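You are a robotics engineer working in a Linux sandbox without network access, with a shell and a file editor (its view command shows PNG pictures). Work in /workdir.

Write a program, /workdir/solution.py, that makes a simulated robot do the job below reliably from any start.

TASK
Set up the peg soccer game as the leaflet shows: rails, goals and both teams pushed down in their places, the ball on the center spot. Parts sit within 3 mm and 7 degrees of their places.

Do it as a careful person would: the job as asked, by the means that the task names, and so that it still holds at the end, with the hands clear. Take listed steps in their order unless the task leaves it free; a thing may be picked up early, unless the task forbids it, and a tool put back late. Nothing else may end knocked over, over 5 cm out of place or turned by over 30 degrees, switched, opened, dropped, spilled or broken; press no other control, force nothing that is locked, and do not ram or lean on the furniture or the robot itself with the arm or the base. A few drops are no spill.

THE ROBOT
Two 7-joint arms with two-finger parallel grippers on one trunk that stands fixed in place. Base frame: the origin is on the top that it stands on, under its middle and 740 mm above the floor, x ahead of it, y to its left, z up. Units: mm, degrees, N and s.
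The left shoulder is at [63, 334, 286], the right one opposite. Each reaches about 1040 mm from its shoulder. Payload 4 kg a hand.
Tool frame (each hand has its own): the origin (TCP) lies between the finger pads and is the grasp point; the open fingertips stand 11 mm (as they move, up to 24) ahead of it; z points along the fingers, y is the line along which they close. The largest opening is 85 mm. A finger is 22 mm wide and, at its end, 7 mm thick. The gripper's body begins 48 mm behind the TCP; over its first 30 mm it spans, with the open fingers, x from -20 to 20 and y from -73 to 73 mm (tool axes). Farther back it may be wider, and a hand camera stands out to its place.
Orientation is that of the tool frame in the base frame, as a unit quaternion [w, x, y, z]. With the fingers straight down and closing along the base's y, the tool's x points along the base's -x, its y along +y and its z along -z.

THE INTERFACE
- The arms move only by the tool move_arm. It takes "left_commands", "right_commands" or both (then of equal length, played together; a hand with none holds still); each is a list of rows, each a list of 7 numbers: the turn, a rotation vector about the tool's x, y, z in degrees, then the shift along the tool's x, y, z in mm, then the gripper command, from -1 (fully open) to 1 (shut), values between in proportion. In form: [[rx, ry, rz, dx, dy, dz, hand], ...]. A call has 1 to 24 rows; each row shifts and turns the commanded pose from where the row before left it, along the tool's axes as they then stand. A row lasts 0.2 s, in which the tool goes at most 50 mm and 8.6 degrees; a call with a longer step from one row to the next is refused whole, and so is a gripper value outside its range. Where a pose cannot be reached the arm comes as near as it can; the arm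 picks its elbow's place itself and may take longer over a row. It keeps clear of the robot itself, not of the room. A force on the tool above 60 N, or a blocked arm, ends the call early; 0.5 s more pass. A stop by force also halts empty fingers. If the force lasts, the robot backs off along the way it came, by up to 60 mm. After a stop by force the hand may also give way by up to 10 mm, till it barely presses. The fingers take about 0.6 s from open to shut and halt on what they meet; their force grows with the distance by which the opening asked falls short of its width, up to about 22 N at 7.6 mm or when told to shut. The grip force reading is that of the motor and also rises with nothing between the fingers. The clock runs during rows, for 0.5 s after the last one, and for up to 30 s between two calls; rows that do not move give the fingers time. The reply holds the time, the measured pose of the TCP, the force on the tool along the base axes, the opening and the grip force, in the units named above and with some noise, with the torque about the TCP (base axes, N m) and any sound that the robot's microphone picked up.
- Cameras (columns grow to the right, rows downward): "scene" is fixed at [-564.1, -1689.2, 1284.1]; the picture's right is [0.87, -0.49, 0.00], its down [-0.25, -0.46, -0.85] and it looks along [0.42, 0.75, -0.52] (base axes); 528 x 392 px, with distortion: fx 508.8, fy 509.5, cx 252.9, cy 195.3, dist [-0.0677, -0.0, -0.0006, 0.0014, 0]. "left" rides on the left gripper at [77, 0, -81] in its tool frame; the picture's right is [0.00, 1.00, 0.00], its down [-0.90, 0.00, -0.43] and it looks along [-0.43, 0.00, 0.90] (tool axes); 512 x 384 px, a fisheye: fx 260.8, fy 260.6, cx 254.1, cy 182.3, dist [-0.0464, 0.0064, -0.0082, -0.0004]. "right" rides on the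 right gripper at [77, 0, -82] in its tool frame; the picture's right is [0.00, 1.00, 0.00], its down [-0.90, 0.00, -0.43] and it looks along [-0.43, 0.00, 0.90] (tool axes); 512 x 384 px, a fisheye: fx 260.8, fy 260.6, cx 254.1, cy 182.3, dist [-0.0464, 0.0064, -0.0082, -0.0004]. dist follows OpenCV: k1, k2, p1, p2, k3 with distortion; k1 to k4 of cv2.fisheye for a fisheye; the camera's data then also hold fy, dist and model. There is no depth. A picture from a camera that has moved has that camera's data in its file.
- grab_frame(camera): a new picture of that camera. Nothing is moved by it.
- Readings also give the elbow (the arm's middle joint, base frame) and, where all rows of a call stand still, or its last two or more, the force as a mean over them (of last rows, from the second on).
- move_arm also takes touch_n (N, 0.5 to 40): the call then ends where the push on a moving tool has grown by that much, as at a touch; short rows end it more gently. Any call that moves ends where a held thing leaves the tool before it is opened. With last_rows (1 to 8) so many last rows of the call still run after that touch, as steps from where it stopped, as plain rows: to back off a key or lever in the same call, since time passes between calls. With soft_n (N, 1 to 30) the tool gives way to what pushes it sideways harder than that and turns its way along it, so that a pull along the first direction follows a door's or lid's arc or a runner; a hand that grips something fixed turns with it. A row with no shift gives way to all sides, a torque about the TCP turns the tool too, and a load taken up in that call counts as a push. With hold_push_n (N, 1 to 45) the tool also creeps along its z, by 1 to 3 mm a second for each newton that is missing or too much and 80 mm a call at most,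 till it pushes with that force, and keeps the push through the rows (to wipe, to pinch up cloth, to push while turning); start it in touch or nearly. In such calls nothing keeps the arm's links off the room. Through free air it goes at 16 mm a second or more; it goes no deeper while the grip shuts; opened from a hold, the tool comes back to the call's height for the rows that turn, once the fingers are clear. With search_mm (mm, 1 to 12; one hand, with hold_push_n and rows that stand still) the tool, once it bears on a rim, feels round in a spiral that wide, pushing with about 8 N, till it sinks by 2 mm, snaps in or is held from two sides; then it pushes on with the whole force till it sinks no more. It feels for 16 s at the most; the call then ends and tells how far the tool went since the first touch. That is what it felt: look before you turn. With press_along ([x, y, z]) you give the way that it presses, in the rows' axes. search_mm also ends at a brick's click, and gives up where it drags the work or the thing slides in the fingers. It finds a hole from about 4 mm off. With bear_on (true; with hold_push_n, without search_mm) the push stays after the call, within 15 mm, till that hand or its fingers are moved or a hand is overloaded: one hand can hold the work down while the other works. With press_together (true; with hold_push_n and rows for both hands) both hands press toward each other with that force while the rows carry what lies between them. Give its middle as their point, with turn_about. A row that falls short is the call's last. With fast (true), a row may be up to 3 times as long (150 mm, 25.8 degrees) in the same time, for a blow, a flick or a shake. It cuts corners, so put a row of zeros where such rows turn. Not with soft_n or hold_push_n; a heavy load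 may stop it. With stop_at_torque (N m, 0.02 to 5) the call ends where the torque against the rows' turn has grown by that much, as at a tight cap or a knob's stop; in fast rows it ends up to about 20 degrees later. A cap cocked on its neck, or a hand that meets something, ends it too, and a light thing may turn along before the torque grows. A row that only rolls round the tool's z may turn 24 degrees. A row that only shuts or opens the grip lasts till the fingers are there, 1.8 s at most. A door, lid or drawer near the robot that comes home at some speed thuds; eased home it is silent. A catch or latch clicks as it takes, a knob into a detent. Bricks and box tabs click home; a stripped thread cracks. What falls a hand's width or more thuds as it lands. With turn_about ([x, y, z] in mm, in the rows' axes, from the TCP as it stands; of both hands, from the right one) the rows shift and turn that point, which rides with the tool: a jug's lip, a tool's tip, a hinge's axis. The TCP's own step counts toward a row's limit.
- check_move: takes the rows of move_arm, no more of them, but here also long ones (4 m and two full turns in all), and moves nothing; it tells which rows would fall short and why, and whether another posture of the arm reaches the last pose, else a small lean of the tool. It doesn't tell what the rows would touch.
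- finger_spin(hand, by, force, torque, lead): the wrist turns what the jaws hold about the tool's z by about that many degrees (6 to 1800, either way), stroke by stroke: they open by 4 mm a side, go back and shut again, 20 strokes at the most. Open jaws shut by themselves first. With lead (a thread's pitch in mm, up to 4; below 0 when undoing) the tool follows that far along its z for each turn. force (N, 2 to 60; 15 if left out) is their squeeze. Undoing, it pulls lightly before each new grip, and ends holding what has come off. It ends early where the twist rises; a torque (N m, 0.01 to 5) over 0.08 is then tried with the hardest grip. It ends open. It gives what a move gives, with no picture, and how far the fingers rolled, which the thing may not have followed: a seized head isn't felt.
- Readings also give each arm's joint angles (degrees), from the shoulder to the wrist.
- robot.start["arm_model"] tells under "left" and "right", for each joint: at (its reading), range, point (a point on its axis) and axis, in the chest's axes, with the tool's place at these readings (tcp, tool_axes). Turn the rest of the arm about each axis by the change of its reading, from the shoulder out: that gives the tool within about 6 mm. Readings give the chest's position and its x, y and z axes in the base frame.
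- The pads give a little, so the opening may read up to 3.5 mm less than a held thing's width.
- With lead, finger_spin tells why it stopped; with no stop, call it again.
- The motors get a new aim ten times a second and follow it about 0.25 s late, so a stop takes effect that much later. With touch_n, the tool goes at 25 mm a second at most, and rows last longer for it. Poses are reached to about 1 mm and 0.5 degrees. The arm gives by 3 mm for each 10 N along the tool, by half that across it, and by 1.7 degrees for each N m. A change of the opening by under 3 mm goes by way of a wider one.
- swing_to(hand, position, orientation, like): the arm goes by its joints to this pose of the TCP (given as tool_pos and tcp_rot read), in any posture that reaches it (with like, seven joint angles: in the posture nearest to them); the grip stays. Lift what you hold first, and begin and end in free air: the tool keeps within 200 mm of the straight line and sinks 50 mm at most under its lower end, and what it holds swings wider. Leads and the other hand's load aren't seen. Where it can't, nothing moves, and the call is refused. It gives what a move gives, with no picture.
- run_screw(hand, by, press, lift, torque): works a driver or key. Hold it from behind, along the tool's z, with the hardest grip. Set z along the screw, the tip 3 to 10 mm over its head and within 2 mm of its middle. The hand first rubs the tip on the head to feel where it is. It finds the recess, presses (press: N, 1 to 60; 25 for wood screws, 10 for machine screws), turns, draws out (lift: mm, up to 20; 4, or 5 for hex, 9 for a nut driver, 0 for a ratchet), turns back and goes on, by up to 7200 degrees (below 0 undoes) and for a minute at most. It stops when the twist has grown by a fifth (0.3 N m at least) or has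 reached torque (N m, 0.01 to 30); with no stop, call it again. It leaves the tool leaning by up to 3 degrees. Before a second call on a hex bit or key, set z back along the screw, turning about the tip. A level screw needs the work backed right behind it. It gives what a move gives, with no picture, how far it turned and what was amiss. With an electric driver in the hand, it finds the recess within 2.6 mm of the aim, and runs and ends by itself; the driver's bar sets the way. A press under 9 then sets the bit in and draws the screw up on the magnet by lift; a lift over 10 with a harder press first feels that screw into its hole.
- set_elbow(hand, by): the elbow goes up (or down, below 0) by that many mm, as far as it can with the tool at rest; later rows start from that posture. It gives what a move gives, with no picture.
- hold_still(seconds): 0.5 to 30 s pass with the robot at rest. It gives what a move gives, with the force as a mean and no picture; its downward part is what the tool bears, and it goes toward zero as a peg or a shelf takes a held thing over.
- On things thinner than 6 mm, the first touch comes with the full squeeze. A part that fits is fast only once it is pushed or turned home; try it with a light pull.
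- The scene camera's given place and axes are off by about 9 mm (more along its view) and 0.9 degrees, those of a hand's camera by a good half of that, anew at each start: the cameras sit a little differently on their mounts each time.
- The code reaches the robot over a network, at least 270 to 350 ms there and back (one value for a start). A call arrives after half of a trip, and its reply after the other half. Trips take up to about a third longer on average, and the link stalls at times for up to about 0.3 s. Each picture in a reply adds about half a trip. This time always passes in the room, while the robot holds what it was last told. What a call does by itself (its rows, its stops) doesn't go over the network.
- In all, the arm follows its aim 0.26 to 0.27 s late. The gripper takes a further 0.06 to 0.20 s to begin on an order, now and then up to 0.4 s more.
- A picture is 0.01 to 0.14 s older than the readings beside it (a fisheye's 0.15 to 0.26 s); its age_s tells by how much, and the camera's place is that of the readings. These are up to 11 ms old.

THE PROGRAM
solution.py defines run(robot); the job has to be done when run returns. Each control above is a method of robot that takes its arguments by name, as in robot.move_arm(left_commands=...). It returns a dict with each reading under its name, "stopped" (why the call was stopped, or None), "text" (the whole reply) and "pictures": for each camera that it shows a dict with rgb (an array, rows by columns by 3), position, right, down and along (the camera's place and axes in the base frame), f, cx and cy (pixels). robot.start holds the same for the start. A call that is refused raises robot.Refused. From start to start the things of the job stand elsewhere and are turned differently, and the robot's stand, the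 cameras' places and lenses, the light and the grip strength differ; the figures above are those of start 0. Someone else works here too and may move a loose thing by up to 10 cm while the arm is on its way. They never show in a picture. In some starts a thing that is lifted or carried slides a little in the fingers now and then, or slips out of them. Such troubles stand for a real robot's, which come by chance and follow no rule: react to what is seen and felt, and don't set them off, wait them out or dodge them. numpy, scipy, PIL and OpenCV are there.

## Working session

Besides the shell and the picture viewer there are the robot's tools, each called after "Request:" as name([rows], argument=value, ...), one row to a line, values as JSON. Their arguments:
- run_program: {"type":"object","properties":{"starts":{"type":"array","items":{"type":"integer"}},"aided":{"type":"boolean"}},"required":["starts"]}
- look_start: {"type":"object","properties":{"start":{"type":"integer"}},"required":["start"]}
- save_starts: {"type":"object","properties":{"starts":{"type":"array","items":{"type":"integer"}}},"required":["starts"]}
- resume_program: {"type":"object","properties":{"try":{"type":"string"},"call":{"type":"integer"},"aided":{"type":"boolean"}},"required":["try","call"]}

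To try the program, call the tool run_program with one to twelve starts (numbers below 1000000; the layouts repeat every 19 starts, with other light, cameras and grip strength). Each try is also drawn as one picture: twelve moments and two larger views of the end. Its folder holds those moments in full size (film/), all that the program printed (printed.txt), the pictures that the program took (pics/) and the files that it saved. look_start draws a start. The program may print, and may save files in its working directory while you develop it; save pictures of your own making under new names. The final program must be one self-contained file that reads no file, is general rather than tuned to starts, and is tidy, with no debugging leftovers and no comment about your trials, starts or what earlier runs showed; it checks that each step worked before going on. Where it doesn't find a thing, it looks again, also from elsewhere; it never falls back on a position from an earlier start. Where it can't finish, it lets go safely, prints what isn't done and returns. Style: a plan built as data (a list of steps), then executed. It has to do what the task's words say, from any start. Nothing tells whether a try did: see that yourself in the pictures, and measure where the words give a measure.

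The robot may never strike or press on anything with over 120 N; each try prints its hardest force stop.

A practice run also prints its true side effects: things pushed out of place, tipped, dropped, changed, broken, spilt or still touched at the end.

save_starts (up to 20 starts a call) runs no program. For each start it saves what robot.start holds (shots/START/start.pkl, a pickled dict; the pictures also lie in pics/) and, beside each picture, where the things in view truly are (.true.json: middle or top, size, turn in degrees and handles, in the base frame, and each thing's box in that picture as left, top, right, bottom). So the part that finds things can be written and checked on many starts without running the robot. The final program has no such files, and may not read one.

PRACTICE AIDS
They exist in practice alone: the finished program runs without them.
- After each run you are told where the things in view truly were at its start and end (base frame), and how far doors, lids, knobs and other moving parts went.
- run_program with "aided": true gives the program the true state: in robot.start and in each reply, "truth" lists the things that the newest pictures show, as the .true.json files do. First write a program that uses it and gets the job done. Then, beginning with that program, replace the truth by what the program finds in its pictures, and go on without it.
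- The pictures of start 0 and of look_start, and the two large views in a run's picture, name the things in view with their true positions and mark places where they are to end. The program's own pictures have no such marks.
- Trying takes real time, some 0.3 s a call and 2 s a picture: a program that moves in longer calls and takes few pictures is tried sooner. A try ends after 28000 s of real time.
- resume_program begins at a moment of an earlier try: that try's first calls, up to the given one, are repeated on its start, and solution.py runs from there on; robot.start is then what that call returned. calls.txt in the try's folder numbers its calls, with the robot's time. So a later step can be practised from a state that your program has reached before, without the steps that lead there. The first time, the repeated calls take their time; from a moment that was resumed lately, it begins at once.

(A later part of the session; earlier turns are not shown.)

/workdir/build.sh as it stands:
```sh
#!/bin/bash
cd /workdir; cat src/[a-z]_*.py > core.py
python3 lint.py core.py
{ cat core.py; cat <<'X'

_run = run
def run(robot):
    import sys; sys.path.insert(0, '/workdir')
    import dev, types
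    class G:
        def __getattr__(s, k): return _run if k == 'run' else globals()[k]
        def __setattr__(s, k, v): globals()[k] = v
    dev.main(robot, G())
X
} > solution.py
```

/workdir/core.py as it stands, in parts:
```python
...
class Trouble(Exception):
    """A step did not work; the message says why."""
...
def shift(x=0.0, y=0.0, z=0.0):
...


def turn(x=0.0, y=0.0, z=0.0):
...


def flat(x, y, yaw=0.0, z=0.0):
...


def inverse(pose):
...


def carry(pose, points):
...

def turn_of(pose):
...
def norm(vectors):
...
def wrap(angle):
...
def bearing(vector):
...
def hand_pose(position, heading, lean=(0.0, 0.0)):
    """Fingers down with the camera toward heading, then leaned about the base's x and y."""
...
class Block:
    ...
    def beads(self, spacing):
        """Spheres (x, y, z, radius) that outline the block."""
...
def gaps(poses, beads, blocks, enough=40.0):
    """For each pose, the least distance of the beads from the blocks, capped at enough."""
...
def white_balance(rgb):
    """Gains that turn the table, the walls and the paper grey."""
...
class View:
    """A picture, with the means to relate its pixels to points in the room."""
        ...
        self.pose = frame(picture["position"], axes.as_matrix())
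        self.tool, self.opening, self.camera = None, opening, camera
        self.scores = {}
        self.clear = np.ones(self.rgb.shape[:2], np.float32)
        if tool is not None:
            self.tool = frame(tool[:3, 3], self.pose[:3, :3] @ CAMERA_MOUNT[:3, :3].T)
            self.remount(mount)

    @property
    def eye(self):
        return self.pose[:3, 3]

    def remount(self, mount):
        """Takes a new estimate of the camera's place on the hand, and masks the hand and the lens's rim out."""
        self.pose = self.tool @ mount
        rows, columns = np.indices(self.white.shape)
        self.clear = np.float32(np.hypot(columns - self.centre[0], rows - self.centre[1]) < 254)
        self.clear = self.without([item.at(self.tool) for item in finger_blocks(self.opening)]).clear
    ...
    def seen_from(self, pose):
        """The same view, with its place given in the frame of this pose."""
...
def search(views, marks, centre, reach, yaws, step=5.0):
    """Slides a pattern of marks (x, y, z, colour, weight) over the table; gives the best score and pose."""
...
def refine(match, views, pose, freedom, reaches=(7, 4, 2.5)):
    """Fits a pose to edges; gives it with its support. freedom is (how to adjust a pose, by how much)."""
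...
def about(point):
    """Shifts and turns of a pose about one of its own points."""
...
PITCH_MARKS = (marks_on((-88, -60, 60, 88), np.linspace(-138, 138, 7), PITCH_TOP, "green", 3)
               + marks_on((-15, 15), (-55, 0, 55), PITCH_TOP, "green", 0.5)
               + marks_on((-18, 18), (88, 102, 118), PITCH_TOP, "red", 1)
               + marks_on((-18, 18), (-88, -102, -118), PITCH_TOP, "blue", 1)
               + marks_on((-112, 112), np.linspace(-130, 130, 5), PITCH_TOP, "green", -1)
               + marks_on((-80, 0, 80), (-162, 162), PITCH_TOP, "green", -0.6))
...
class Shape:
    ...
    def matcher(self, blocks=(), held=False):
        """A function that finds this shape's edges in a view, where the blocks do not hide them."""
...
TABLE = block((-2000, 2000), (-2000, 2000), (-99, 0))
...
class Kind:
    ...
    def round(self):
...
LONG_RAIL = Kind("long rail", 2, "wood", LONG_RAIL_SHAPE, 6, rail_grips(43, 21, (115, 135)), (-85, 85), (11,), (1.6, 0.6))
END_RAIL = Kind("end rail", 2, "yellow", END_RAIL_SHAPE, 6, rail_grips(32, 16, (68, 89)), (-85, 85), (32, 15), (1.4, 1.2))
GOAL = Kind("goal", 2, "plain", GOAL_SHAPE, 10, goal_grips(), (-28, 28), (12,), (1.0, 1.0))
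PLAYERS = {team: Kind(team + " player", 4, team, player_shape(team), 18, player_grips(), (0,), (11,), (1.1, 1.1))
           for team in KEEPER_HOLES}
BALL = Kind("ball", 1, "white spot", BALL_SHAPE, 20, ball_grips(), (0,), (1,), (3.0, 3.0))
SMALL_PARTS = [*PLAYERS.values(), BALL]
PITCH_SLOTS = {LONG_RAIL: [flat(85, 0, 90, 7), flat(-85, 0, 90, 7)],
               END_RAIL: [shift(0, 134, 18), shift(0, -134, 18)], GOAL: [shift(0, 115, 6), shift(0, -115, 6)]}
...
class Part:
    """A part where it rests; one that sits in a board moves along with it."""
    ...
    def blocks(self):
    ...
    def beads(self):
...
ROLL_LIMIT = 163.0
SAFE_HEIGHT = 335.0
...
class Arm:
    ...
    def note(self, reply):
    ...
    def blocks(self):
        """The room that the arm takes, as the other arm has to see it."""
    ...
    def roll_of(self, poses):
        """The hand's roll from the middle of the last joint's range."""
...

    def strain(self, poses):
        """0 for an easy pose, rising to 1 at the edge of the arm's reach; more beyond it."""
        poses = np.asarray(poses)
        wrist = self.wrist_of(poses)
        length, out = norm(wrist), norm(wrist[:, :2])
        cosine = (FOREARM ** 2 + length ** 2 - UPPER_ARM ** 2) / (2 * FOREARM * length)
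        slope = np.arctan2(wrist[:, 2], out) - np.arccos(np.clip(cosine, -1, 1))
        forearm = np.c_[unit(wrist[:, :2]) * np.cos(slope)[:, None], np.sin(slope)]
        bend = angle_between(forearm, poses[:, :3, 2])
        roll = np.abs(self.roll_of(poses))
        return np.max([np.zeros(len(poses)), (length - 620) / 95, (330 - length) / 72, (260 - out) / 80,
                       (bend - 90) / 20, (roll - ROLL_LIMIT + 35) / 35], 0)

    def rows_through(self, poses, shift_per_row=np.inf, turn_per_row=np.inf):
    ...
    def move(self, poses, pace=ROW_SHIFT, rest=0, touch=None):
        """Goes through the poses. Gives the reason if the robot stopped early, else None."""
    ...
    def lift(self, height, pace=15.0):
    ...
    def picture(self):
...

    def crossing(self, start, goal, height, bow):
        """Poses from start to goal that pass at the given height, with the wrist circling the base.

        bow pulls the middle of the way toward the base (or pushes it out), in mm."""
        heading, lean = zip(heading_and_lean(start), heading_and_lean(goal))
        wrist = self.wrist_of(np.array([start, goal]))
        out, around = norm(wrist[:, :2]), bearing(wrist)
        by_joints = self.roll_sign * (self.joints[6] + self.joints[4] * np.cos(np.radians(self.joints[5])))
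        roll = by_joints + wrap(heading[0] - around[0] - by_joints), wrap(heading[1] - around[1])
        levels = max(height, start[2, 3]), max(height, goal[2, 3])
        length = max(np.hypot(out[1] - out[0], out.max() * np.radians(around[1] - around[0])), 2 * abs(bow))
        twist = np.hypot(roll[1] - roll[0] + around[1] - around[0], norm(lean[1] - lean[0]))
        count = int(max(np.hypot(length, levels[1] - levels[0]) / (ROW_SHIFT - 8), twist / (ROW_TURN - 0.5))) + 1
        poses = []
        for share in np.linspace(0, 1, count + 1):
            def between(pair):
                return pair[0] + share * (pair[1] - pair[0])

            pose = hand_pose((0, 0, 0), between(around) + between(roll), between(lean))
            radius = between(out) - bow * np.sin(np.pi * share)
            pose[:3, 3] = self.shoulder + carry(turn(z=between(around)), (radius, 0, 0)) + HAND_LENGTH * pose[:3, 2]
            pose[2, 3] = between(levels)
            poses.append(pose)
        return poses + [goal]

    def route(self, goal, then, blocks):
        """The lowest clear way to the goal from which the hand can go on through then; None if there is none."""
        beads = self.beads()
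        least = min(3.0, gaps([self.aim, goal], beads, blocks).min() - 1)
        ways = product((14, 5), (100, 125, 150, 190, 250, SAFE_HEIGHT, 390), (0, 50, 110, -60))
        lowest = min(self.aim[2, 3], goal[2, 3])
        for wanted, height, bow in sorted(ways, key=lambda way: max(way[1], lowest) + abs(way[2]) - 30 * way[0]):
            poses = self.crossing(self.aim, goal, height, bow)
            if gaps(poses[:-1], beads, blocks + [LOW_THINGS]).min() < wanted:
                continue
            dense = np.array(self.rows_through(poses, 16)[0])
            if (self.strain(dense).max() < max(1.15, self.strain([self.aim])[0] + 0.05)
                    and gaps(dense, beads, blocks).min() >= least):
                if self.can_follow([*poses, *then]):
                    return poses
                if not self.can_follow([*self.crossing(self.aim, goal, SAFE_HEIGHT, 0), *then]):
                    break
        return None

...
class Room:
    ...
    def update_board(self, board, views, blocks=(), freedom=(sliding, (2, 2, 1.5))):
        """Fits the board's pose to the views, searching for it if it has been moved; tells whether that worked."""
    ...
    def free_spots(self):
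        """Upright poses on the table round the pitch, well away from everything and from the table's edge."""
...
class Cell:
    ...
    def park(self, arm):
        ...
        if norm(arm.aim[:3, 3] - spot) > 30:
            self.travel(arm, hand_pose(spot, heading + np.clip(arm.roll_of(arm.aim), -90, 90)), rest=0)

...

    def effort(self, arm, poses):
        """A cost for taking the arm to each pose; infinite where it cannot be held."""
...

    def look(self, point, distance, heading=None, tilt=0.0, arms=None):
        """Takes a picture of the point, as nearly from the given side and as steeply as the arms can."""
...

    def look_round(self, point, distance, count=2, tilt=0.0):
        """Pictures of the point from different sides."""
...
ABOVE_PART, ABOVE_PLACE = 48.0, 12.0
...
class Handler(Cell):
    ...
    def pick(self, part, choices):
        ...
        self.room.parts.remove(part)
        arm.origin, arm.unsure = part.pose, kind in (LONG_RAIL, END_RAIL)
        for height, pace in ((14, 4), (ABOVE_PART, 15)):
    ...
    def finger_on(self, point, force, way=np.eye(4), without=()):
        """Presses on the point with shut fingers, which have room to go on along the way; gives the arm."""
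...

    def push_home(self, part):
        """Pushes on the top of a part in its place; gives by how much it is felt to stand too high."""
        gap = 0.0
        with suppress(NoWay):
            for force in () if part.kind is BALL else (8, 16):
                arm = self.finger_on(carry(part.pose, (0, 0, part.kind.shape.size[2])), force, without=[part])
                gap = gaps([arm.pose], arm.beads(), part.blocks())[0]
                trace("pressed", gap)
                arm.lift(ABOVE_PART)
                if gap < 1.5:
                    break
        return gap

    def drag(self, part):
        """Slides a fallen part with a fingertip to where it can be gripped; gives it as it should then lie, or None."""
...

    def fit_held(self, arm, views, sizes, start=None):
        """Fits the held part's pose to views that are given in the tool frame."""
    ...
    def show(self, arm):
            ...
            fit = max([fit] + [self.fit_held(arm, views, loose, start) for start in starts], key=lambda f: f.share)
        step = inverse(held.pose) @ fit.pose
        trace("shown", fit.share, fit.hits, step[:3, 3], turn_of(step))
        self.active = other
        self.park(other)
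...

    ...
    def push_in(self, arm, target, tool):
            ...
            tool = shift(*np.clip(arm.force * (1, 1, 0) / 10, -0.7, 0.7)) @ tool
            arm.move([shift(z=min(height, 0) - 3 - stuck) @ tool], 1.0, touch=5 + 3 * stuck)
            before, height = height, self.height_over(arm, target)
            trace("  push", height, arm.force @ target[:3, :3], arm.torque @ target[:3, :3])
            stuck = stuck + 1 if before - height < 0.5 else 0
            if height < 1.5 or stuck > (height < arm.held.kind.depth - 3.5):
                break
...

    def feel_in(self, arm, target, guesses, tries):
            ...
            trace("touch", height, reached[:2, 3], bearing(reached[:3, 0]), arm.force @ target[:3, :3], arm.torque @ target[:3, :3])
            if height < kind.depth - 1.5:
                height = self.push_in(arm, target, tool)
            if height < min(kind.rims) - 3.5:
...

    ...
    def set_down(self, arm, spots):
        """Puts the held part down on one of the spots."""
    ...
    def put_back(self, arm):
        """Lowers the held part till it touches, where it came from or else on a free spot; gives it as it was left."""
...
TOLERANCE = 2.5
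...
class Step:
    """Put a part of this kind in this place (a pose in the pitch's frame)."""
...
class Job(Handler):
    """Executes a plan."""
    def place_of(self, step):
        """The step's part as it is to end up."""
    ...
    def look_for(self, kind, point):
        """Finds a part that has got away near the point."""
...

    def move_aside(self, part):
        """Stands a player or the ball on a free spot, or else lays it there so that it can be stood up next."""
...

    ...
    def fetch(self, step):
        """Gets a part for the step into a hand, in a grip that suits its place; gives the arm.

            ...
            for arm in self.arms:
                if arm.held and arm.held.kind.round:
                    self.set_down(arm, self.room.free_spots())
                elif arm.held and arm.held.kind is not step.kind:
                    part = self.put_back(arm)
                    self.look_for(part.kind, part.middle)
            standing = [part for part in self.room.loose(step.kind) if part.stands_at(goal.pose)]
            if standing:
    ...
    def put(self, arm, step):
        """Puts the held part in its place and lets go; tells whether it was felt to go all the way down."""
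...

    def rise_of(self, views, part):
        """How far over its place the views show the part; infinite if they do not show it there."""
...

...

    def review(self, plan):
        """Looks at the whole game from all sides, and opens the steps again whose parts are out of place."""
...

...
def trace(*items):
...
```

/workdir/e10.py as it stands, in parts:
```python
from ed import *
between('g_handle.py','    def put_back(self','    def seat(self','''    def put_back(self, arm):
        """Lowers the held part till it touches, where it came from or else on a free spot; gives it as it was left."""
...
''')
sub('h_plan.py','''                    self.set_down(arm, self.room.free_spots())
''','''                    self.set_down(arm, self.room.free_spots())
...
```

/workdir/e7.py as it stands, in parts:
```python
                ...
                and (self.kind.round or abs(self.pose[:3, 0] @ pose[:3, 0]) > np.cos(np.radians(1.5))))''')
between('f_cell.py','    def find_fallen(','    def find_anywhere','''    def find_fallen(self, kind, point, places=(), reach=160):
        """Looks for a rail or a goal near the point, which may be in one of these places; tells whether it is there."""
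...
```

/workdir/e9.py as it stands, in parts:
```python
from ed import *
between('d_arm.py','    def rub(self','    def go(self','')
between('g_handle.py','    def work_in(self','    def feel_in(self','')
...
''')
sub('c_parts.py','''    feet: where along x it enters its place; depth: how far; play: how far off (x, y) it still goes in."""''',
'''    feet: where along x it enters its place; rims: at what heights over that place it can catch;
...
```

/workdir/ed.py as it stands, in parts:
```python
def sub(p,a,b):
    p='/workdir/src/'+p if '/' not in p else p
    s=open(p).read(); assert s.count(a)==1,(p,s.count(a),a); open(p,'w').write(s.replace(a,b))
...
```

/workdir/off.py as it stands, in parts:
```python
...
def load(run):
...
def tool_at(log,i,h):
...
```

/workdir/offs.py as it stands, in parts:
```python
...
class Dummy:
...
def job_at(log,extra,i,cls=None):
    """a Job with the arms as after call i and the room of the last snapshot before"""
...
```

```bash
cd /workdir && grep -v "board\|touch\|push \|no way" runs/021_start28/trace.txt | awk '{n=substr($1,2)+0} n>420' | sed 's/ c[0-9]*\]/]/; s/  */ /g' | cut -c1-125 | head -60; echo ....; awk '/step ball/{f=1} f' runs/021_start33/trace.txt | grep -v "board\|found .* player\|in place .*[^l] 4" | sed 's/ c[0-9]*\]/]/; s/  */ /g' | cut -c1-125 | head -60
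```

```text
[455 t1033] shown 0.66 260 [-2.43 -0.01 3.04] [-0.05 6.98 0.02]
[463 t1057] own view 0.90 71 1.20 [0.24 0.4 0.21]
[478 t1087] shown 0.64 248 [ 0.81 -0.12 -1.59] [ 0. -1.99 0.04]
[486 t1109] own view 0.62 47 0.74 [0.16 0.39 0.13]
[516 t1161] shown 0.68 263 [0.76 0.01 0.02] [ 0.01 -2.54 0.01]
[523 t1178] own view 0.78 61 1.01 [-0.18 -0.17 -0.14]
[544 t1233] finger on left [-0.89 -0.57 9. ] [-0.6 0.2 0.1]
[544 t1233] pressed 8.98
[550 t1245] finger on left [-0.09 -2.97 9.2 ] [-0.5 0.4 1.1]
[550 t1245] pressed 9.16
[551 t1248] look for end rail [ 315.79 -219.63 34. ]
[567 t1281] fallen end rail [ 315.65 -219.57 41.29] [-1. 0. -0.08] [ 0.08 0.01 -1. ] 0.86 214
[587 t1355] fallen end rail [ 314.84 -219.23 42.29] [-1. 0.01 -0.08] [ 0.08 0.01 -1. ] 0.76 242
[587 t1355] found red player [ 448.96 -334.87 27.15] 0.00 0.77
[587 t1355] trouble: the end rail at the red end is not in its place
[599 t1394] in place long rail 4 0.94 426 [-0.59 -0.52 0. ]
[599 t1394] in place long rail 4 0.13 44 [0.79 0.6 2.89]
[608 t1411] in place long rail 3 0.05 20 [-0.16 -0.19 0. ]
[608 t1411] look for long rail [ 229.53 -352.84 28.5 ]
[622 t1440] fallen long rail [ 216.82 -319.49 25.85] [ 0.29 -0.95 0.09] [-0.85 -0.3 -0.44] 0.74 282
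[641 t1512] fallen long rail [ 216.73 -320.02 25.7 ] [-0.29 0.95 -0.09] [-0.84 -0.3 -0.45] 0.76 235
[641 t1512] found red player [ 165.89 -459.92 27.15] 0.00 0.80
[641 t1512] found ball [ 167.87 -403.91 10.57] 0.01 0.78
[641 t1512] === step long rail at the near side
[658 t1583] finger on left [ 0.44 -0.35 -2.44] [0. 0.4 0. ]
[658 t1583] drag long rail [-23.49 76.47 0. ]
[660 t1590] dragged [-1.1 -0.4 0.3]
[661 t1592] look for long rail [ 193.23 -243.55 25.7 ]
[674 t1616] fallen long rail [ 211.83 -306.53 23.79] [ 0.29 -0.95 0.08] [-0.85 -0.3 -0.43] 0.82 359
[690 t1681] fallen long rail [ 211.93 -306.76 23.63] [ 0.29 -0.95 0.09] [-0.86 -0.3 -0.42] 0.81 271
[690 t1681] found ball [ 167.38 -404.07 10.14] 0.06 0.81
[690 t1681] look for long rail [ 211.93 -306.76 23.63]
[704 t1739] fallen long rail [ 208.25 -328.35 21.71] [ 0.29 -0.95 0.08] [0.85 0.3 0.44] 0.63 254
[717 t1793] fallen long rail [ 212.95 -305.78 21.61] [-0.29 0.95 -0.09] [-0.92 -0.3 -0.25] 0.66 265
[717 t1793] found ball [ 167.97 -403.93 10.41] 0.04 0.70
[717 t1793] trouble: no long rail can be taken to its place
[731 t1843] in place long rail 4 0.89 440 [-0.46 -0.4 0. ]
[731 t1843] === step long rail at the near side
[745 t1886] finger on left [ 2.14 -1.71 0.38] [-0.5 0.7 0.8]
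[745 t1886] drag long rail [ 7.18 -23.95 0. ]
[746 t1889] dragged [-1.1 2.8 5.1]
[747 t1891] look for long rail [ 220.13 -329.72 21.61]
[763 t1923] fallen long rail [ 211.65 -307.74 24.3 ] [-0.29 0.95 -0.08] [-0.85 -0.3 -0.43] 0.76 304
[777 t1980] fallen long rail [ 211.32 -307.54 23.58] [-0.29 0.95 -0.09] [-0.86 -0.3 -0.42] 0.77 261
[777 t1980] found ball [ 167.71 -403.93 10.29] 0.09 0.72
[777 t1980] look for long rail [ 211.32 -307.54 23.58]
[790 t2032] fallen long rail [ 211.76 -307.21 24.79] [-0.29 0.95 -0.08] [-0.85 -0.3 -0.43] 0.78 321
[804 t2091] fallen long rail [ 210.73 -307.09 22.53] [-0.29 0.95 -0.08] [-0.86 -0.3 -0.41] 0.67 241
[804 t2091] found ball [ 167.68 -403.74 10.1 ] 0.10 0.59
[804 t2091] trouble: no long rail can be taken to its place
[817 t2139] in place long rail 4 0.90 394 [-0.48 -0.46 0. ]
[817 t2139] === step long rail at the near side
[817 t2139] look for long rail [ 210.73 -307.09 22.53]
[831 t2193] fallen long rail [ 215.89 -304.91 31.61] [-0.29 0.95 -0.09] [-0.2 0.03 0.98] 0.38 162
[844 t2244] fallen long rail [ 211.69 -308.14 23.94] [-0.29 0.95 -0.08] [-0.85 -0.3 -0.43] 0.79 247
[844 t2244] found ball [ 167.48 -404.03 10.25] 0.05 0.70
[844 t2244] trouble: no long rail can be taken to its place
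[858 t2295] in place long rail 4 0.83 400 [-0.32 -0.43 0. ]
[858 t2295] === step long rail at the near side
[858 t2295] look for long rail [ 211.69 -308.14 23.94]
....
[631 t1331] === step ball on the center spot
[638 t1356] pick ball left [ 174.01 -245.98 28.17] (-0.17 [-0.05 -0. ]) 0.00 20
[640 t1358] refit ball [ 173.84 -245.77 -0.02] [-0.17 0.24 0. ] 0.82 27
[643 t1363] refit ball [ 173.62 -245.48 -0.02] [-0.22 0.29 0. ] 0.79 26
[645 t1366] closed 20.00 [-0.16 0.01 -0.16] [-0.32 -0.15 0.17]
[651 t1376] own view 0.00 0 0.19 [-0.13 -0.09 0.09]
[660 t1392] shown 0.91 43 [0.19 0.38 5.03] [0. 0.47 0. ]
[677 t1430] trouble: no hand can get there to put the ball down
[691 t1462] in place long rail 4 0.76 321 [0.21 0.11 0. ]
[691 t1462] in place long rail 4 0.94 386 [ 0. -0.09 1.06]
[691 t1462] in place end rail 4 0.83 191 [-0.17 1.24 -0.7 ]
[691 t1462] in place end rail 4 0.79 265 [-0.22 -0.51 0. ]
[691 t1462] === step ball on the center spot
[691 t1462] trouble: no hand can get there to put the ball down
[705 t1500] in place long rail 4 0.86 351 [0.36 0.13 0. ]
[705 t1500] in place long rail 4 0.90 380 [-0.19 -0.11 0.94]
[705 t1500] in place end rail 4 0.87 195 [-0.32 1.2 -0.76]
[705 t1500] in place end rail 4 0.82 288 [-0.42 -0.34 0. ]
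[705 t1500] in place goal 4 0.82 386 [-0.11 -0.28 0. ]
[705 t1500] === step ball on the center spot
[705 t1500] trouble: no hand can get there to put the ball down
[719 t1535] in place long rail 4 0.78 329 [0.61 0.07 0. ]
[719 t1535] in place long rail 4 0.90 368 [ 0.05 -0.11 0.75]
[719 t1535] in place end rail 4 0.86 200 [-0.3 1.16 -0.7 ]
[719 t1535] in place end rail 4 0.77 264 [-0.4 -0.55 0. ]
[719 t1535] === step ball on the center spot
[719 t1535] trouble: no hand can get there to put the ball down
[733 t1573] in place long rail 4 0.88 360 [0.3 0.12 0. ]
[733 t1573] in place long rail 4 0.81 344 [-0.05 -0.19 1.12]
[733 t1573] in place end rail 4 0.83 201 [-0.23 0.85 -0.29]
[733 t1573] in place end rail 4 0.78 272 [-0.34 -0.34 0. ]
[733 t1573] in place goal 4 0.84 395 [ 0.09 -0.15 0. ]
[733 t1573] === step ball on the center spot
[733 t1573] trouble: no hand can get there to put the ball down
[747 t1609] in place long rail 4 0.83 353 [0.17 0.13 0.66]
[747 t1609] in place long rail 4 0.88 359 [0.15 0.01 0. ]
[747 t1609] in place end rail 4 0.87 201 [-0.41 1.18 -0.61]
[747 t1609] in place end rail 4 0.80 268 [-0.23 -0.48 0. ]
[747 t1609] === step ball on the center spot
[747 t1609] trouble: no hand can get there to put the ball down
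[761 t1647] in place long rail 4 0.93 385 [0.34 0.23 0.95]
[761 t1647] in place long rail 4 0.86 364 [-0.14 -0.11 1.2 ]
[761 t1647] in place end rail 4 0.88 194 [-0.27 1.42 -1.03]
[761 t1647] in place end rail 4 0.79 278 [-0.41 -0.34 0. ]
[761 t1647] in place goal 4 0.83 394 [-0.06 -0.17 0. ]
[761 t1647] === step ball on the center spot
[761 t1647] trouble: no hand can get there to put the ball down
[775 t1683] in place long rail 4 0.83 349 [0.33 0.16 0. ]
[775 t1683] in place long rail 4 0.89 362 [-0.03 -0.09 0.81]
[775 t1683] in place end rail 4 0.87 203 [-0.41 0.8 -0.46]
[775 t1683] in place end rail 4 0.79 266 [-0.34 -0.52 0. ]
[775 t1683] === step ball on the center spot
[775 t1683] trouble: no hand can get there to put the ball down
[789 t1720] in place long rail 4 0.90 373 [-0.14 0.27 1.15]
[789 t1720] in place long rail 4 0.82 345 [ 0.59 -0.17 0. ]
[789 t1720] in place end rail 4 0.84 191 [-0.22 0.87 -0.61]
[789 t1720] in place end rail 4 0.74 254 [-0.49 -0.31 0. ]
[789 t1720] in place goal 4 0.83 389 [-0.1 -0.39 0. ]
[789 t1720] === step ball on the center spot
[789 t1720] trouble: no hand can get there to put the ball down
```

```bash
cd /workdir && for s in 19 20 22 26 29 30 32 33 35 37; do echo "-- $s: touches $(grep -c '] touch' runs/021_start$s/trace.txt) shown $(grep -c '] shown' runs/021_start$s/trace.txt) inspect $(grep -c 'in place .* 3 0' runs/021_start$s/trace.txt) noway $(grep -c 'no way' runs/021_start$s/trace.txt) cpu $(tail -1 runs/021_start$s/trace.txt | cut -d']' -f1)"; grep "trouble\|pressed\|STOP\|SOUND\|drag\|hand over" runs/021_start$s/trace.txt | grep -v "ball down" | sed 's/ c[0-9]*\]/]/; s/  */ /g' | cut -c1-110; done
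cat > t13.py <<'E'
from offs import *
for run,i,hand,kind in (('021_start28',321,'right',END_RAIL),('021_start28',189,'left',END_RAIL),('021_start28',158,'left',LONG_RAIL)):
    views,extra,log=load('runs/'+run)
    vs=[v for v in views if v.index<=i][-3:]; hand=vs[0].camera
    vs=[v.seen_from(tool_at(log,v.index,hand)) for v in vs]
    j=job_at(log,extra,i); arm=j.arms[hand=='right']
    for flip in (0,180):
      for z in (0,-4):
        c=kind.shape.blocks[0].pose[:3,3]
        arm.held=Part(kind,about(c)(kind.grips[0].pose,(0,0,z,0,0,0))@shift(*c)@turn(x=flip)@shift(*-c)); f=j.fit_held(arm,vs,(6,.3,6,.03,10,.3))
        s=inverse(arm.held.pose)@f.pose; print(run,i,flip,z,round(f.share,2),f.hits,s[:3,3],turn_of(s))
E
python3 t13.py
```

```text
-- 19: touches 14 shown 4 inspect 1 noway 0 cpu [546 t1177 c218
-- 20: touches 14 shown 6 inspect 3 noway 1 cpu [540 t1124 c141
-- 22: touches 14 shown 5 inspect 4 noway 0 cpu [525 t1096 c146
-- 26: touches 15 shown 4 inspect 3 noway 0 cpu [516 t1074 c135
[146 t340] pressed -0.66
-- 29: touches 14 shown 4 inspect 2 noway 4 cpu [486 t957 c127
-- 30: touches 14 shown 4 inspect 1 noway 0 cpu [480 t978 c127
-- 32: touches 16 shown 5 inspect 4 noway 9 cpu [612 t1192 c176
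-- 33: touches 17 shown 7 inspect 2 noway 3 cpu [807 t1774 c357
[486 t997] STOP stopped in row 6 (right hand): the held thing left the tool; the commanded pose is now the mea
[549 t1114] trouble: the blue player slipped out of the fingers
-- 35: touches 14 shown 4 inspect 3 noway 8 cpu [508 t1046 c139
-- 37: touches 14 shown 4 inspect 2 noway 5 cpu [496 t986 c136
021_start28 321 0 0 0.66 253 [-0.56 -0.33 -3.12] [-0.01  1.02 -0.4 ]
021_start28 321 0 -4 0.66 256 [-0.57 -0.31  0.87] [-0.01  1.02 -0.41]
021_start28 321 180 0 0.87 303 [ 0.21  0.14 -0.78] [ 0.01 -0.85  0.45]
021_start28 321 180 -4 0.87 301 [ 0.23  0.1  -4.82] [ 0.01 -0.86  0.48]
021_start28 189 0 0 0.84 324 [1.01 0.25 0.59] [-0.01 -0.09 -0.44]
021_start28 189 0 -4 0.83 321 [1.   0.24 4.58] [-0.01 -0.08 -0.43]
021_start28 189 180 0 0.84 299 [ 0.91 -0.16 -1.22] [-0.01  0.22  0.69]
021_start28 189 180 -4 0.83 295 [ 0.9  -0.14 -5.22] [-0.    0.21  0.68]
021_start28 158 0 0 0.15 51 [-4.72  0.21  1.21] [-0.    3.11  0.38]
021_start28 158 0 -4 0.15 52 [-4.84  0.05 -0.69] [0.01 2.   0.41]
021_start28 158 180 0 0.2 60 [-1.14 -0.29 -1.75] [-0.   -3.6  -0.38]
021_start28 158 180 -4 0.17 51 [2.34 0.1  1.26] [ 0.   -4.41 -0.63]
```

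```bash
cd /workdir && cat > e11.py <<'E'
from ed import *
# roll
sub('d_arm.py','''    def strain(self, poses):
''','''    def roll(self):
        """The hand's present roll, which the joints show to be more than half a turn at times."""
        by_joints = self.roll_sign * (self.joints[6] + self.joints[4] * np.cos(np.radians(self.joints[5])))
        return by_joints + wrap(self.roll_of(self.aim) - by_joints)

    def strain(self, poses):
''')
sub('d_arm.py','''        roll = np.abs(self.roll_of(poses))
        return np.max([np.zeros(len(poses)), (length - 620) / 95, (330 - length) / 72, (260 - out) / 80,
                       (bend - 90) / 20, (roll - ROLL_LIMIT + 35) / 35], 0)
''','''        return np.max([0 * out, (length - 620) / 95, (330 - length) / 72, (260 - out) / 80, (bend - 90) / 20], 0)

    def effort(self, poses):
        """A cost for taking the hand to each pose; infinite where it cannot be held."""
        roll = self.roll_of(poses)
        strain = np.maximum(self.strain(poses), (np.abs(roll) - ROLL_LIMIT + 35) / 35)
        cost = 2 * strain ** 2 + np.abs(roll - self.roll()) / 300
        return np.where((strain < 1) & (poses[:, 2, 2] < -0.45), cost, np.inf)
''')
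sub('d_arm.py','''    def crossing(self, start, goal, height, bow):
        """Poses from start to goal that pass at the given height, with the wrist circling the base.

        bow pulls the middle of the way toward the base (or pushes it out), in mm."""
''','''    def crossing(self, goal, height, bow):
        """Poses from here to the goal that pass at the given height, with the wrist circling the base.

        bow pulls the middle of the way toward the base (or pushes it out), in mm."""
        start = self.aim
''')
sub('d_arm.py','''        by_joints = self.roll_sign * (self.joints[6] + self.joints[4] * np.cos(np.radians(self.joints[5])))
        roll = by_joints + wrap(heading[0] - around[0] - by_joints), wrap(heading[1] - around[1])
''','''        roll = self.roll() + wrap(heading[0] - around[0] - self.roll()), wrap(heading[1] - around[1])
''')
sub('d_arm.py','self.crossing(self.aim, goal, height, bow)','self.crossing(goal, height, bow)')
sub('d_arm.py','self.crossing(self.aim, goal, SAFE_HEIGHT, 0)','self.crossing(goal, SAFE_HEIGHT, 0)')
between('f_cell.py','    def effort(self','    def look(self','')
import re
for f in ('f_cell.py','g_handle.py'):
    p='/workdir/src/'+f; s=open(p).read()
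    s=re.sub(r'self\.effort\((\w+), ',r'\1.effort(',s).replace('arm.roll_of(arm.aim)','arm.roll()'); open(p,'w').write(s)
# rims
sub('c_parts.py','(32, 15), (1.4','(32, 15.5), (1.4')
sub('c_parts.py','''    @property
    def round(self):''','''    def from_rim(self, height):
        return min(abs(height - rim) for rim in self.rims)

    @property
    def round(self):''')
sub('g_handle.py','''            arm.move([shift(z=min(height, 0) - 3 - stuck) @ tool], 1.0, touch=5 + 3 * stuck)
''','''            arm.move([shift(z=height - 5 if stuck else min(height, 0) - 3) @ tool], 1.0, touch=8 if stuck else 5)
''')
sub('g_handle.py','stuck > (height < arm.held.kind.depth - 3.5):','stuck > (arm.held.kind.from_rim(height) > 3.5):')
sub('g_handle.py','''            if height < kind.depth - 1.5:
''','''            if height < kind.depth and kind.from_rim(height) > 1.5:
''')
# flip test
sub('g_handle.py','''        step = inverse(held.pose) @ fit.pose
        trace("shown", fit.share, fit.hits, step[:3, 3], turn_of(step))
''','''        if held.kind is END_RAIL:
            flipped = self.fit_held(arm, views, loose, about(held.kind.shape.middle)(fit.pose, (0, 0, 0, 180, 0, 0)))
            if flipped.share > fit.share + 0.1 and flipped.hits > fit.hits:
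                fit = flipped
        trace("shown", fit.share, fit.hits, (inverse(held.pose) @ fit.pose)[:3, 3], turn_of(inverse(held.pose) @ fit.pose))
''')
# free a hand
sub('h_plan.py','''                if arm.held and arm.held.kind.round:
                    self.set_down(arm, self.room.free_spots())
                elif arm.held and arm.held.kind is not step.kind:
                    part = self.put_back(arm)
                    self.look_for(part.kind, part.middle)
''','''                if arm.held and (arm.held.kind.round or arm.held.kind is not step.kind):
                    self.empty(arm)
''')
sub('h_plan.py','''    def move_aside(self, part):''','''    def empty(self, arm):
        """Stands a held player or ball on a free spot; if that cannot be, puts the part back and looks at it."""
        with suppress(NoWay):
            if arm.held.kind.round:
                self.set_down(arm, self.room.free_spots())
        if arm.held:
            part = self.put_back(arm)
            self.look_for(part.kind, part.middle)

    def move_aside(self, part):''')
between('h_plan.py','    def rise_of(self','    def review(self','''    def sighting(self, views, part):
        """How high over its place the views show the part, and its pose; (inf, None) if they do not show it there."""
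        kind = part.kind
        match = kind.shape.matcher(self.room.blocks([part]))
        fit = refine(match, views, part.pose, (sliding, (2, 2, 1)), (4, 2.5))
        heights = np.arange(0, kind.depth, 8) if len(views) > 1 else []
        for left, right in product(heights, repeat=2):
            if left + right and (left == right or kind in RAILS):
                slope = np.degrees((left - right) / 170)
                start = part.pose @ shift(z=(left + right) / 2) @ turn(y=slope)
                raised = refine(match, views, start, (about((0, 0, 0)), (1, 1, 4, 0.2, 2, 0.5)), (4, 2.5))
                if raised.share > fit.share + 0.08:
                    fit = raised
        feet = carry(inverse(part.pose) @ fit.pose, [(x, 0, 0) for x in kind.feet])
        trace("in place", kind.name, len(views), fit.share, fit.hits, feet.mean(0))
        if fit.share < 0.3 or norm(feet.mean(0)[:2]) > TOLERANCE:
            return np.inf, None
        return feet[:, 2].max(), fit.pose

    def inspect(self, part):
        """A sighting of the part from near by and from several sides."""
        views = self.look_round(part.middle, 170 + 0.3 * part.kind.shape.size[0], 3, 15)
        self.room.update_board(self.room.pitch, views)
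        return self.sighting(views, part)

    def confirm(self, step, views=()):
        """Checks that the step's part is down in its place, and opens the step again if it cannot be pushed there."""
        part = step.part
        if views and self.sighting(views, part)[0] < TOLERANCE:
            return
        height, pose = self.inspect(part)
        if TOLERANCE < height < np.inf:
            self.push_home(part)
            height, pose = self.inspect(part)
        if height < TOLERANCE:
            return
        self.room.parts.remove(part)
        step.part = None
        if pose is None:
            self.look_for(part.kind, part.middle)
        else:
            self.room.parts.append(Part(part.kind, pose))
        raise Trouble(f"the {step.name} is not in its place")

    def do(self, step):
        try:
            arm = self.fetch(step)
            home = arm and self.put(arm, step)
        except Lost as lost:
            self.look_for(lost.kind, lost.point)
            raise
        step.part = self.place_of(step)
        self.room.parts.append(step.part)
        if home:
            view = arm.picture()
            self.room.update_board(self.room.pitch, [view])
            self.confirm(step, [view])
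        else:
            self.push_home(step.part)
            self.confirm(step)

''')
between('g_handle.py','    def push_home(self','    def drag(self','''    def push_home(self, part):
        """Pushes on the top of a rail, a goal or a player in its place, and harder if it is felt to stand too high."""
        with suppress(NoWay):
            for force in () if part.kind is BALL else (8, 16):
                arm = self.finger_on(carry(part.pose, (0, 0, part.kind.shape.size[2])), force, without=[part])
                gap = gaps([arm.pose], arm.beads(), part.blocks())[0]
                trace("pressed", gap)
                arm.lift(ABOVE_PART)
                if gap < 1.5:
                    break

''')
sub('c_parts.py','SMALL_PARTS = [*PLAYERS.values(), BALL]','RAILS, SMALL_PARTS = [LONG_RAIL, END_RAIL], [*PLAYERS.values(), BALL]')
sub('g_handle.py','kind in (LONG_RAIL, END_RAIL)','kind in RAILS')
E
python3 e11.py && ./build.sh && cat > t14.py <<'E'
from offs import *
import core
for run,i in (('021_start28',253),('021_start28',587)):
    views,extra,log=load('runs/'+run); j=job_at(log,extra,i)
    part=j.place_of(Step('',END_RAIL,PITCH_SLOTS[END_RAIL][0])); j.room.parts.append(part)
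    vs=[v for v in views if v.index<=i][-4:]
    for sel in ((0,1,2),(1,2,3)): print(j.sighting([vs[k] for k in sel],part)[0])
views,extra,log=load('runs/021_start24')
j=Job(Dummy(log[0][2])); j.room.pitch.pose=extra['pitch']
for a in j.arms: a.note(log[2][2]); a.aim=a.pose
a=j.arms[1]; print(a.roll()); g=hand_pose(carry(flat(*a.base,-58),(370,0,335)),-58+90); print(len(a.route(g,(),[TABLE]+j.room.blocks()+j.arms[0].blocks())))
E
python3 t14.py
```

```text
attr? other T 627
 in place end rail 3 0.86 373 [-0.01  1.08  0.  ]
0.0
 in place end rail 3 0.85 374 [0.21 1.2  0.  ]
0.0
 in place end rail 3 0.78 329 [0.17 0.65 7.71]
15.389737761265838
 in place end rail 3 0.73 306 [0.77 0.37 8.23]
13.855157029533151
190.48703122419286
21
```

Request:
save_starts(starts=[100,101,102,103,104,105,106,107,108,109,110,111,112,113,114,115,116,117,118,24])

```text
shots/100: start.pkl, pics/000_scene.true.json, pics/000_right.true.json, pics/000_left.true.json
shots/101: start.pkl, pics/000_scene.true.json, pics/000_right.true.json, pics/000_left.true.json
shots/102: start.pkl, pics/000_scene.true.json, pics/000_right.true.json, pics/000_left.true.json
shots/103: start.pkl, pics/000_scene.true.json, pics/000_right.true.json, pics/000_left.true.json
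shots/104: start.pkl, pics/000_scene.true.json, pics/000_right.true.json, pics/000_left.true.json
shots/105: start.pkl, pics/000_scene.true.json, pics/000_right.true.json, pics/000_left.true.json
shots/106: start.pkl, pics/000_scene.true.json, pics/000_right.true.json, pics/000_left.true.json
shots/107: start.pkl, pics/000_scene.true.json, pics/000_right.true.json, pics/000_left.true.json
shots/108: start.pkl, pics/000_scene.true.json, pics/000_right.true.json, pics/000_left.true.json
shots/109: start.pkl, pics/000_scene.true.json, pics/000_right.true.json, pics/000_left.true.json
shots/110: start.pkl, pics/000_scene.true.json, pics/000_right.true.json, pics/000_left.true.json
shots/111: start.pkl, pics/000_scene.true.json, pics/000_right.true.json, pics/000_left.true.json
shots/112: start.pkl, pics/000_scene.true.json, pics/000_right.true.json, pics/000_left.true.json
shots/113: start.pkl, pics/000_scene.true.json, pics/000_right.true.json, pics/000_left.true.json
shots/114: start.pkl, pics/000_scene.true.json, pics/000_right.true.json, pics/000_left.true.json
shots/115: start.pkl, pics/000_scene.true.json, pics/000_right.true.json, pics/000_left.true.json
shots/116: start.pkl, pics/000_scene.true.json, pics/000_right.true.json, pics/000_left.true.json
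shots/117: start.pkl, pics/000_scene.true.json, pics/000_right.true.json, pics/000_left.true.json
shots/118: start.pkl, pics/000_scene.true.json, pics/000_right.true.json, pics/000_left.true.json
shots/24: start.pkl, pics/000_scene.true.json, pics/000_right.true.json, pics/000_left.true.json
```

```bash
cd /workdir && cat > t15.py <<'E'
import pickle,glob,sys,numpy as np
from offs import *
seen={}
for f in sorted(glob.glob('shots/*/start.pkl'),key=lambda f:int(f.split('/')[1])):
    s=int(f.split('/')[1]); d=pickle.load(open(f,'rb'))
    seen.setdefault(s%19,[]).append((s,[np.round(d[h+'_joint angles']).astype(int).tolist() for h in ('left','right')],[np.round(d[h+'_tool_pos']).astype(int).tolist() for h in ('left','right')]))
for k,v in sorted(seen.items()):
    for s,q,p in v: print(k,s,*q,*p)
E
python3 t15.py | tr -d ','
```

```text
0 0 [35 41 0 42 0 96 145] [12 23 47 94 -18 71 -141] [543 -9 327] [462 -485 258]
0 114 [26 41 -19 51 12 90 139] [18 18 54 86 -14 83 -144] [543 6 295] [445 -472 338]
1 1 [26 40 -18 46 12 95 141] [-10 26 32 80 -14 78 -137] [543 12 326] [472 -575 288]
1 115 [44 25 -7 82 3 72 129] [106 -41 68 101 38 96 141] [375 -29 261] [381 -387 334]
2 2 [49 24 2 86 -1 70 134] [28 28 54 92 -23 72 -150] [376 -12 254] [502 -386 247]
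2 116 [16 34 -24 55 13 92 144] [0 26 44 79 -18 82 -137] [538 78 340] [481 -545 305]
3 3 [16 36 -26 62 15 86 142] [46 25 86 100 -26 80 -135] [538 73 298] [419 -422 296]
3 117 [21 22 -18 72 6 87 142] [-51 42 -93 98 42 86 133] [453 81 349] [438 -322 272]
4 4 [17 37 -26 59 15 87 141] [28 28 61 86 -25 80 -145] [540 58 301] [504 -412 285]
4 118 [28 30 -16 78 8 72 136] [24 20 59 89 -17 81 -143] [459 22 244] [450 -459 319]
5 5 [22 37 -20 53 12 91 142] [8 23 44 87 -16 77 -142] [542 44 319] [476 -497 286]
5 24 [26 41 -19 49 12 92 140] [107 -44 69 105 40 93 138] [544 5 308] [381 -388 305]
5 100 [37 48 -8 28 6 104 139] [106 -39 70 99 36 95 143] [540 -60 330] [386 -382 339]
6 6 [-1 22 -43 81 15 83 138] [-46 36 -87 90 36 88 139] [442 127 332] [452 -301 316]
6 101 [9 18 -25 85 8 78 146] [-28 31 -66 83 28 84 143] [439 137 315] [487 -242 313]
7 7 [31 42 -12 46 8 92 140] [37 31 78 96 -31 79 -134] [543 -16 301] [463 -423 268]
7 102 [36 26 -18 82 8 73 124] [9 26 45 88 -19 74 -141] [376 -25 266] [490 -490 261]
8 8 [40 20 -5 90 2 70 135] [43 26 84 100 -26 79 -134] [375 27 263] [424 -429 290]
8 103 [18 35 -22 55 13 92 143] [26 16 57 87 -13 84 -148] [539 67 330] [441 -446 346]
9 9 [49 24 -1 69 0 86 130] [-86 24 5 84 -2 72 -88] [374 -43 340] [65 -801 261]
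9 104 [40 47 4 37 -3 96 142] [-82 5 8 94 -1 82 -89] [540 -60 299] [62 -677 350]
10 10 [18 38 -26 59 16 87 140] [-54 45 -95 103 45 84 131] [541 53 296] [428 -336 251]
10 105 [38 20 -8 89 3 72 134] [-51 43 -93 99 43 85 133] [375 27 275] [438 -322 266]
11 11 [11 35 -29 68 17 80 141] [41 32 79 101 -33 74 -134] [536 91 269] [455 -398 242]
11 106 [9 23 -33 82 13 78 138] [118 -31 73 101 29 89 132] [448 102 299] [372 -270 340]
12 12 [43 23 -4 87 2 70 132] [8 10 42 95 -7 78 -145] [376 -1 255] [397 -495 321]
12 107 [44 26 -7 85 3 69 129] [6 24 44 84 -17 78 -141] [375 -27 243] [482 -504 291]
13 13 [25 28 -16 80 8 73 138] [-46 34 -86 88 34 89 140] [458 46 256] [454 -300 325]
13 108 [14 25 -27 84 12 73 138] [120 -31 73 100 29 90 131] [452 85 269] [375 -266 345]
14 14 [14 22 -24 80 9 80 141] [-40 35 -82 87 34 88 139] [449 97 313] [466 -280 316]
14 109 [7 24 -32 89 13 71 138] [31 30 63 82 -27 83 -148] [446 112 261] [519 -386 299]
15 15 [14 36 -31 59 18 88 140] [-38 37 -80 88 36 86 136] [539 70 309] [473 -268 298]
15 110 [16 35 -26 57 15 91 142] [-40 38 -71 89 36 79 146] [539 71 326] [501 -324 259]
16 16 [39 45 4 41 -2 94 143] [40 20 70 92 -19 82 -148] [542 -44 296] [447 -402 323]
16 111 [46 24 -4 84 2 72 131] [-2 22 35 90 -13 72 -141] [376 -21 260] [459 -524 264]
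17 17 [19 27 -23 83 10 72 137] [17 28 54 85 -23 79 -141] [455 67 256] [500 -467 284]
17 112 [19 36 -22 52 12 94 144] [17 33 51 82 -26 77 -145] [540 64 343] [540 -442 251]
18 18 [26 40 -16 50 10 91 141] [-28 24 14 85 -6 72 -137] [543 13 308] [432 -616 263]
18 113 [43 22 -4 88 2 70 133] [47 21 89 99 -21 81 -134] [376 3 256] [395 -444 315]
```

```bash
cd /workdir && echo "dict(player=0.22,ball=0.6,most=3,seed=2)" > inject.txt && ./build.sh && cat > t16.py <<'E'
import pickle,json,glob
from offs import *
for s in range(100,119):
    d=pickle.load(open(f'shots/{s}/start.pkl','rb')); j=Job(Dummy(d)); P=d['pictures']
    views=[View(P['scene'],white_balance(P['scene']['rgb']))]+[View(P[a.name],a.gains,a.pose) for a in j.arms]
    score,pose=search(views,PITCH_MARKS,(400,0),600,range(0,360,10),8.0); print(s,round(score,2),pose[:2,3],round(bearing(pose[:3,0])),[round(a.roll()) for a in j.arms],end=' | ')
E
python3 t16.py
```

```text
attr? other T 627
100 0.87 [368.  -8.] 0 [-141, 189] | 101 0.6 [368.  -8.] 0 [-153, 168] | 102 0.81 [368.   0.] 0 [-132, -159] | 103 0.42 [376.   0.] 0 [-151, -163] | 104 0.85 [ 312. -352.] 0 [-141, -90] | 105 0.74 [360.   0.] 0 [-136, 179] | 106 0.84 [360. -48.] 0 [-149, 169] | 107 0.79 [360. -48.] 0 [-131, -158] | 108 0.88 [368.  -8.] 0 [-148, 169] | 109 0.58 [368.  -8.] 0 [-150, -173] | 110 0.68 [360.  -8.] 0 [-152, 179] | 111 0.6 [360. -48.] 0 [-132, -154] | 112 0.71 [368.   0.] 0 [-151, -167] | 113 0.74 [312.  -8.] 0 [-134, -161] | 114 0.3 [360.   0.] 0 [-146, -160] | 115 0.68 [360.   0.] 0 [-131, 190] | 116 0.17 [352.  24.] 0 [-152, -153] | 117 0.46 [368.  -8.] 0 [-148, 179] | 118 0.57 [376.   0.] 0 [-142, -162] | 
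```

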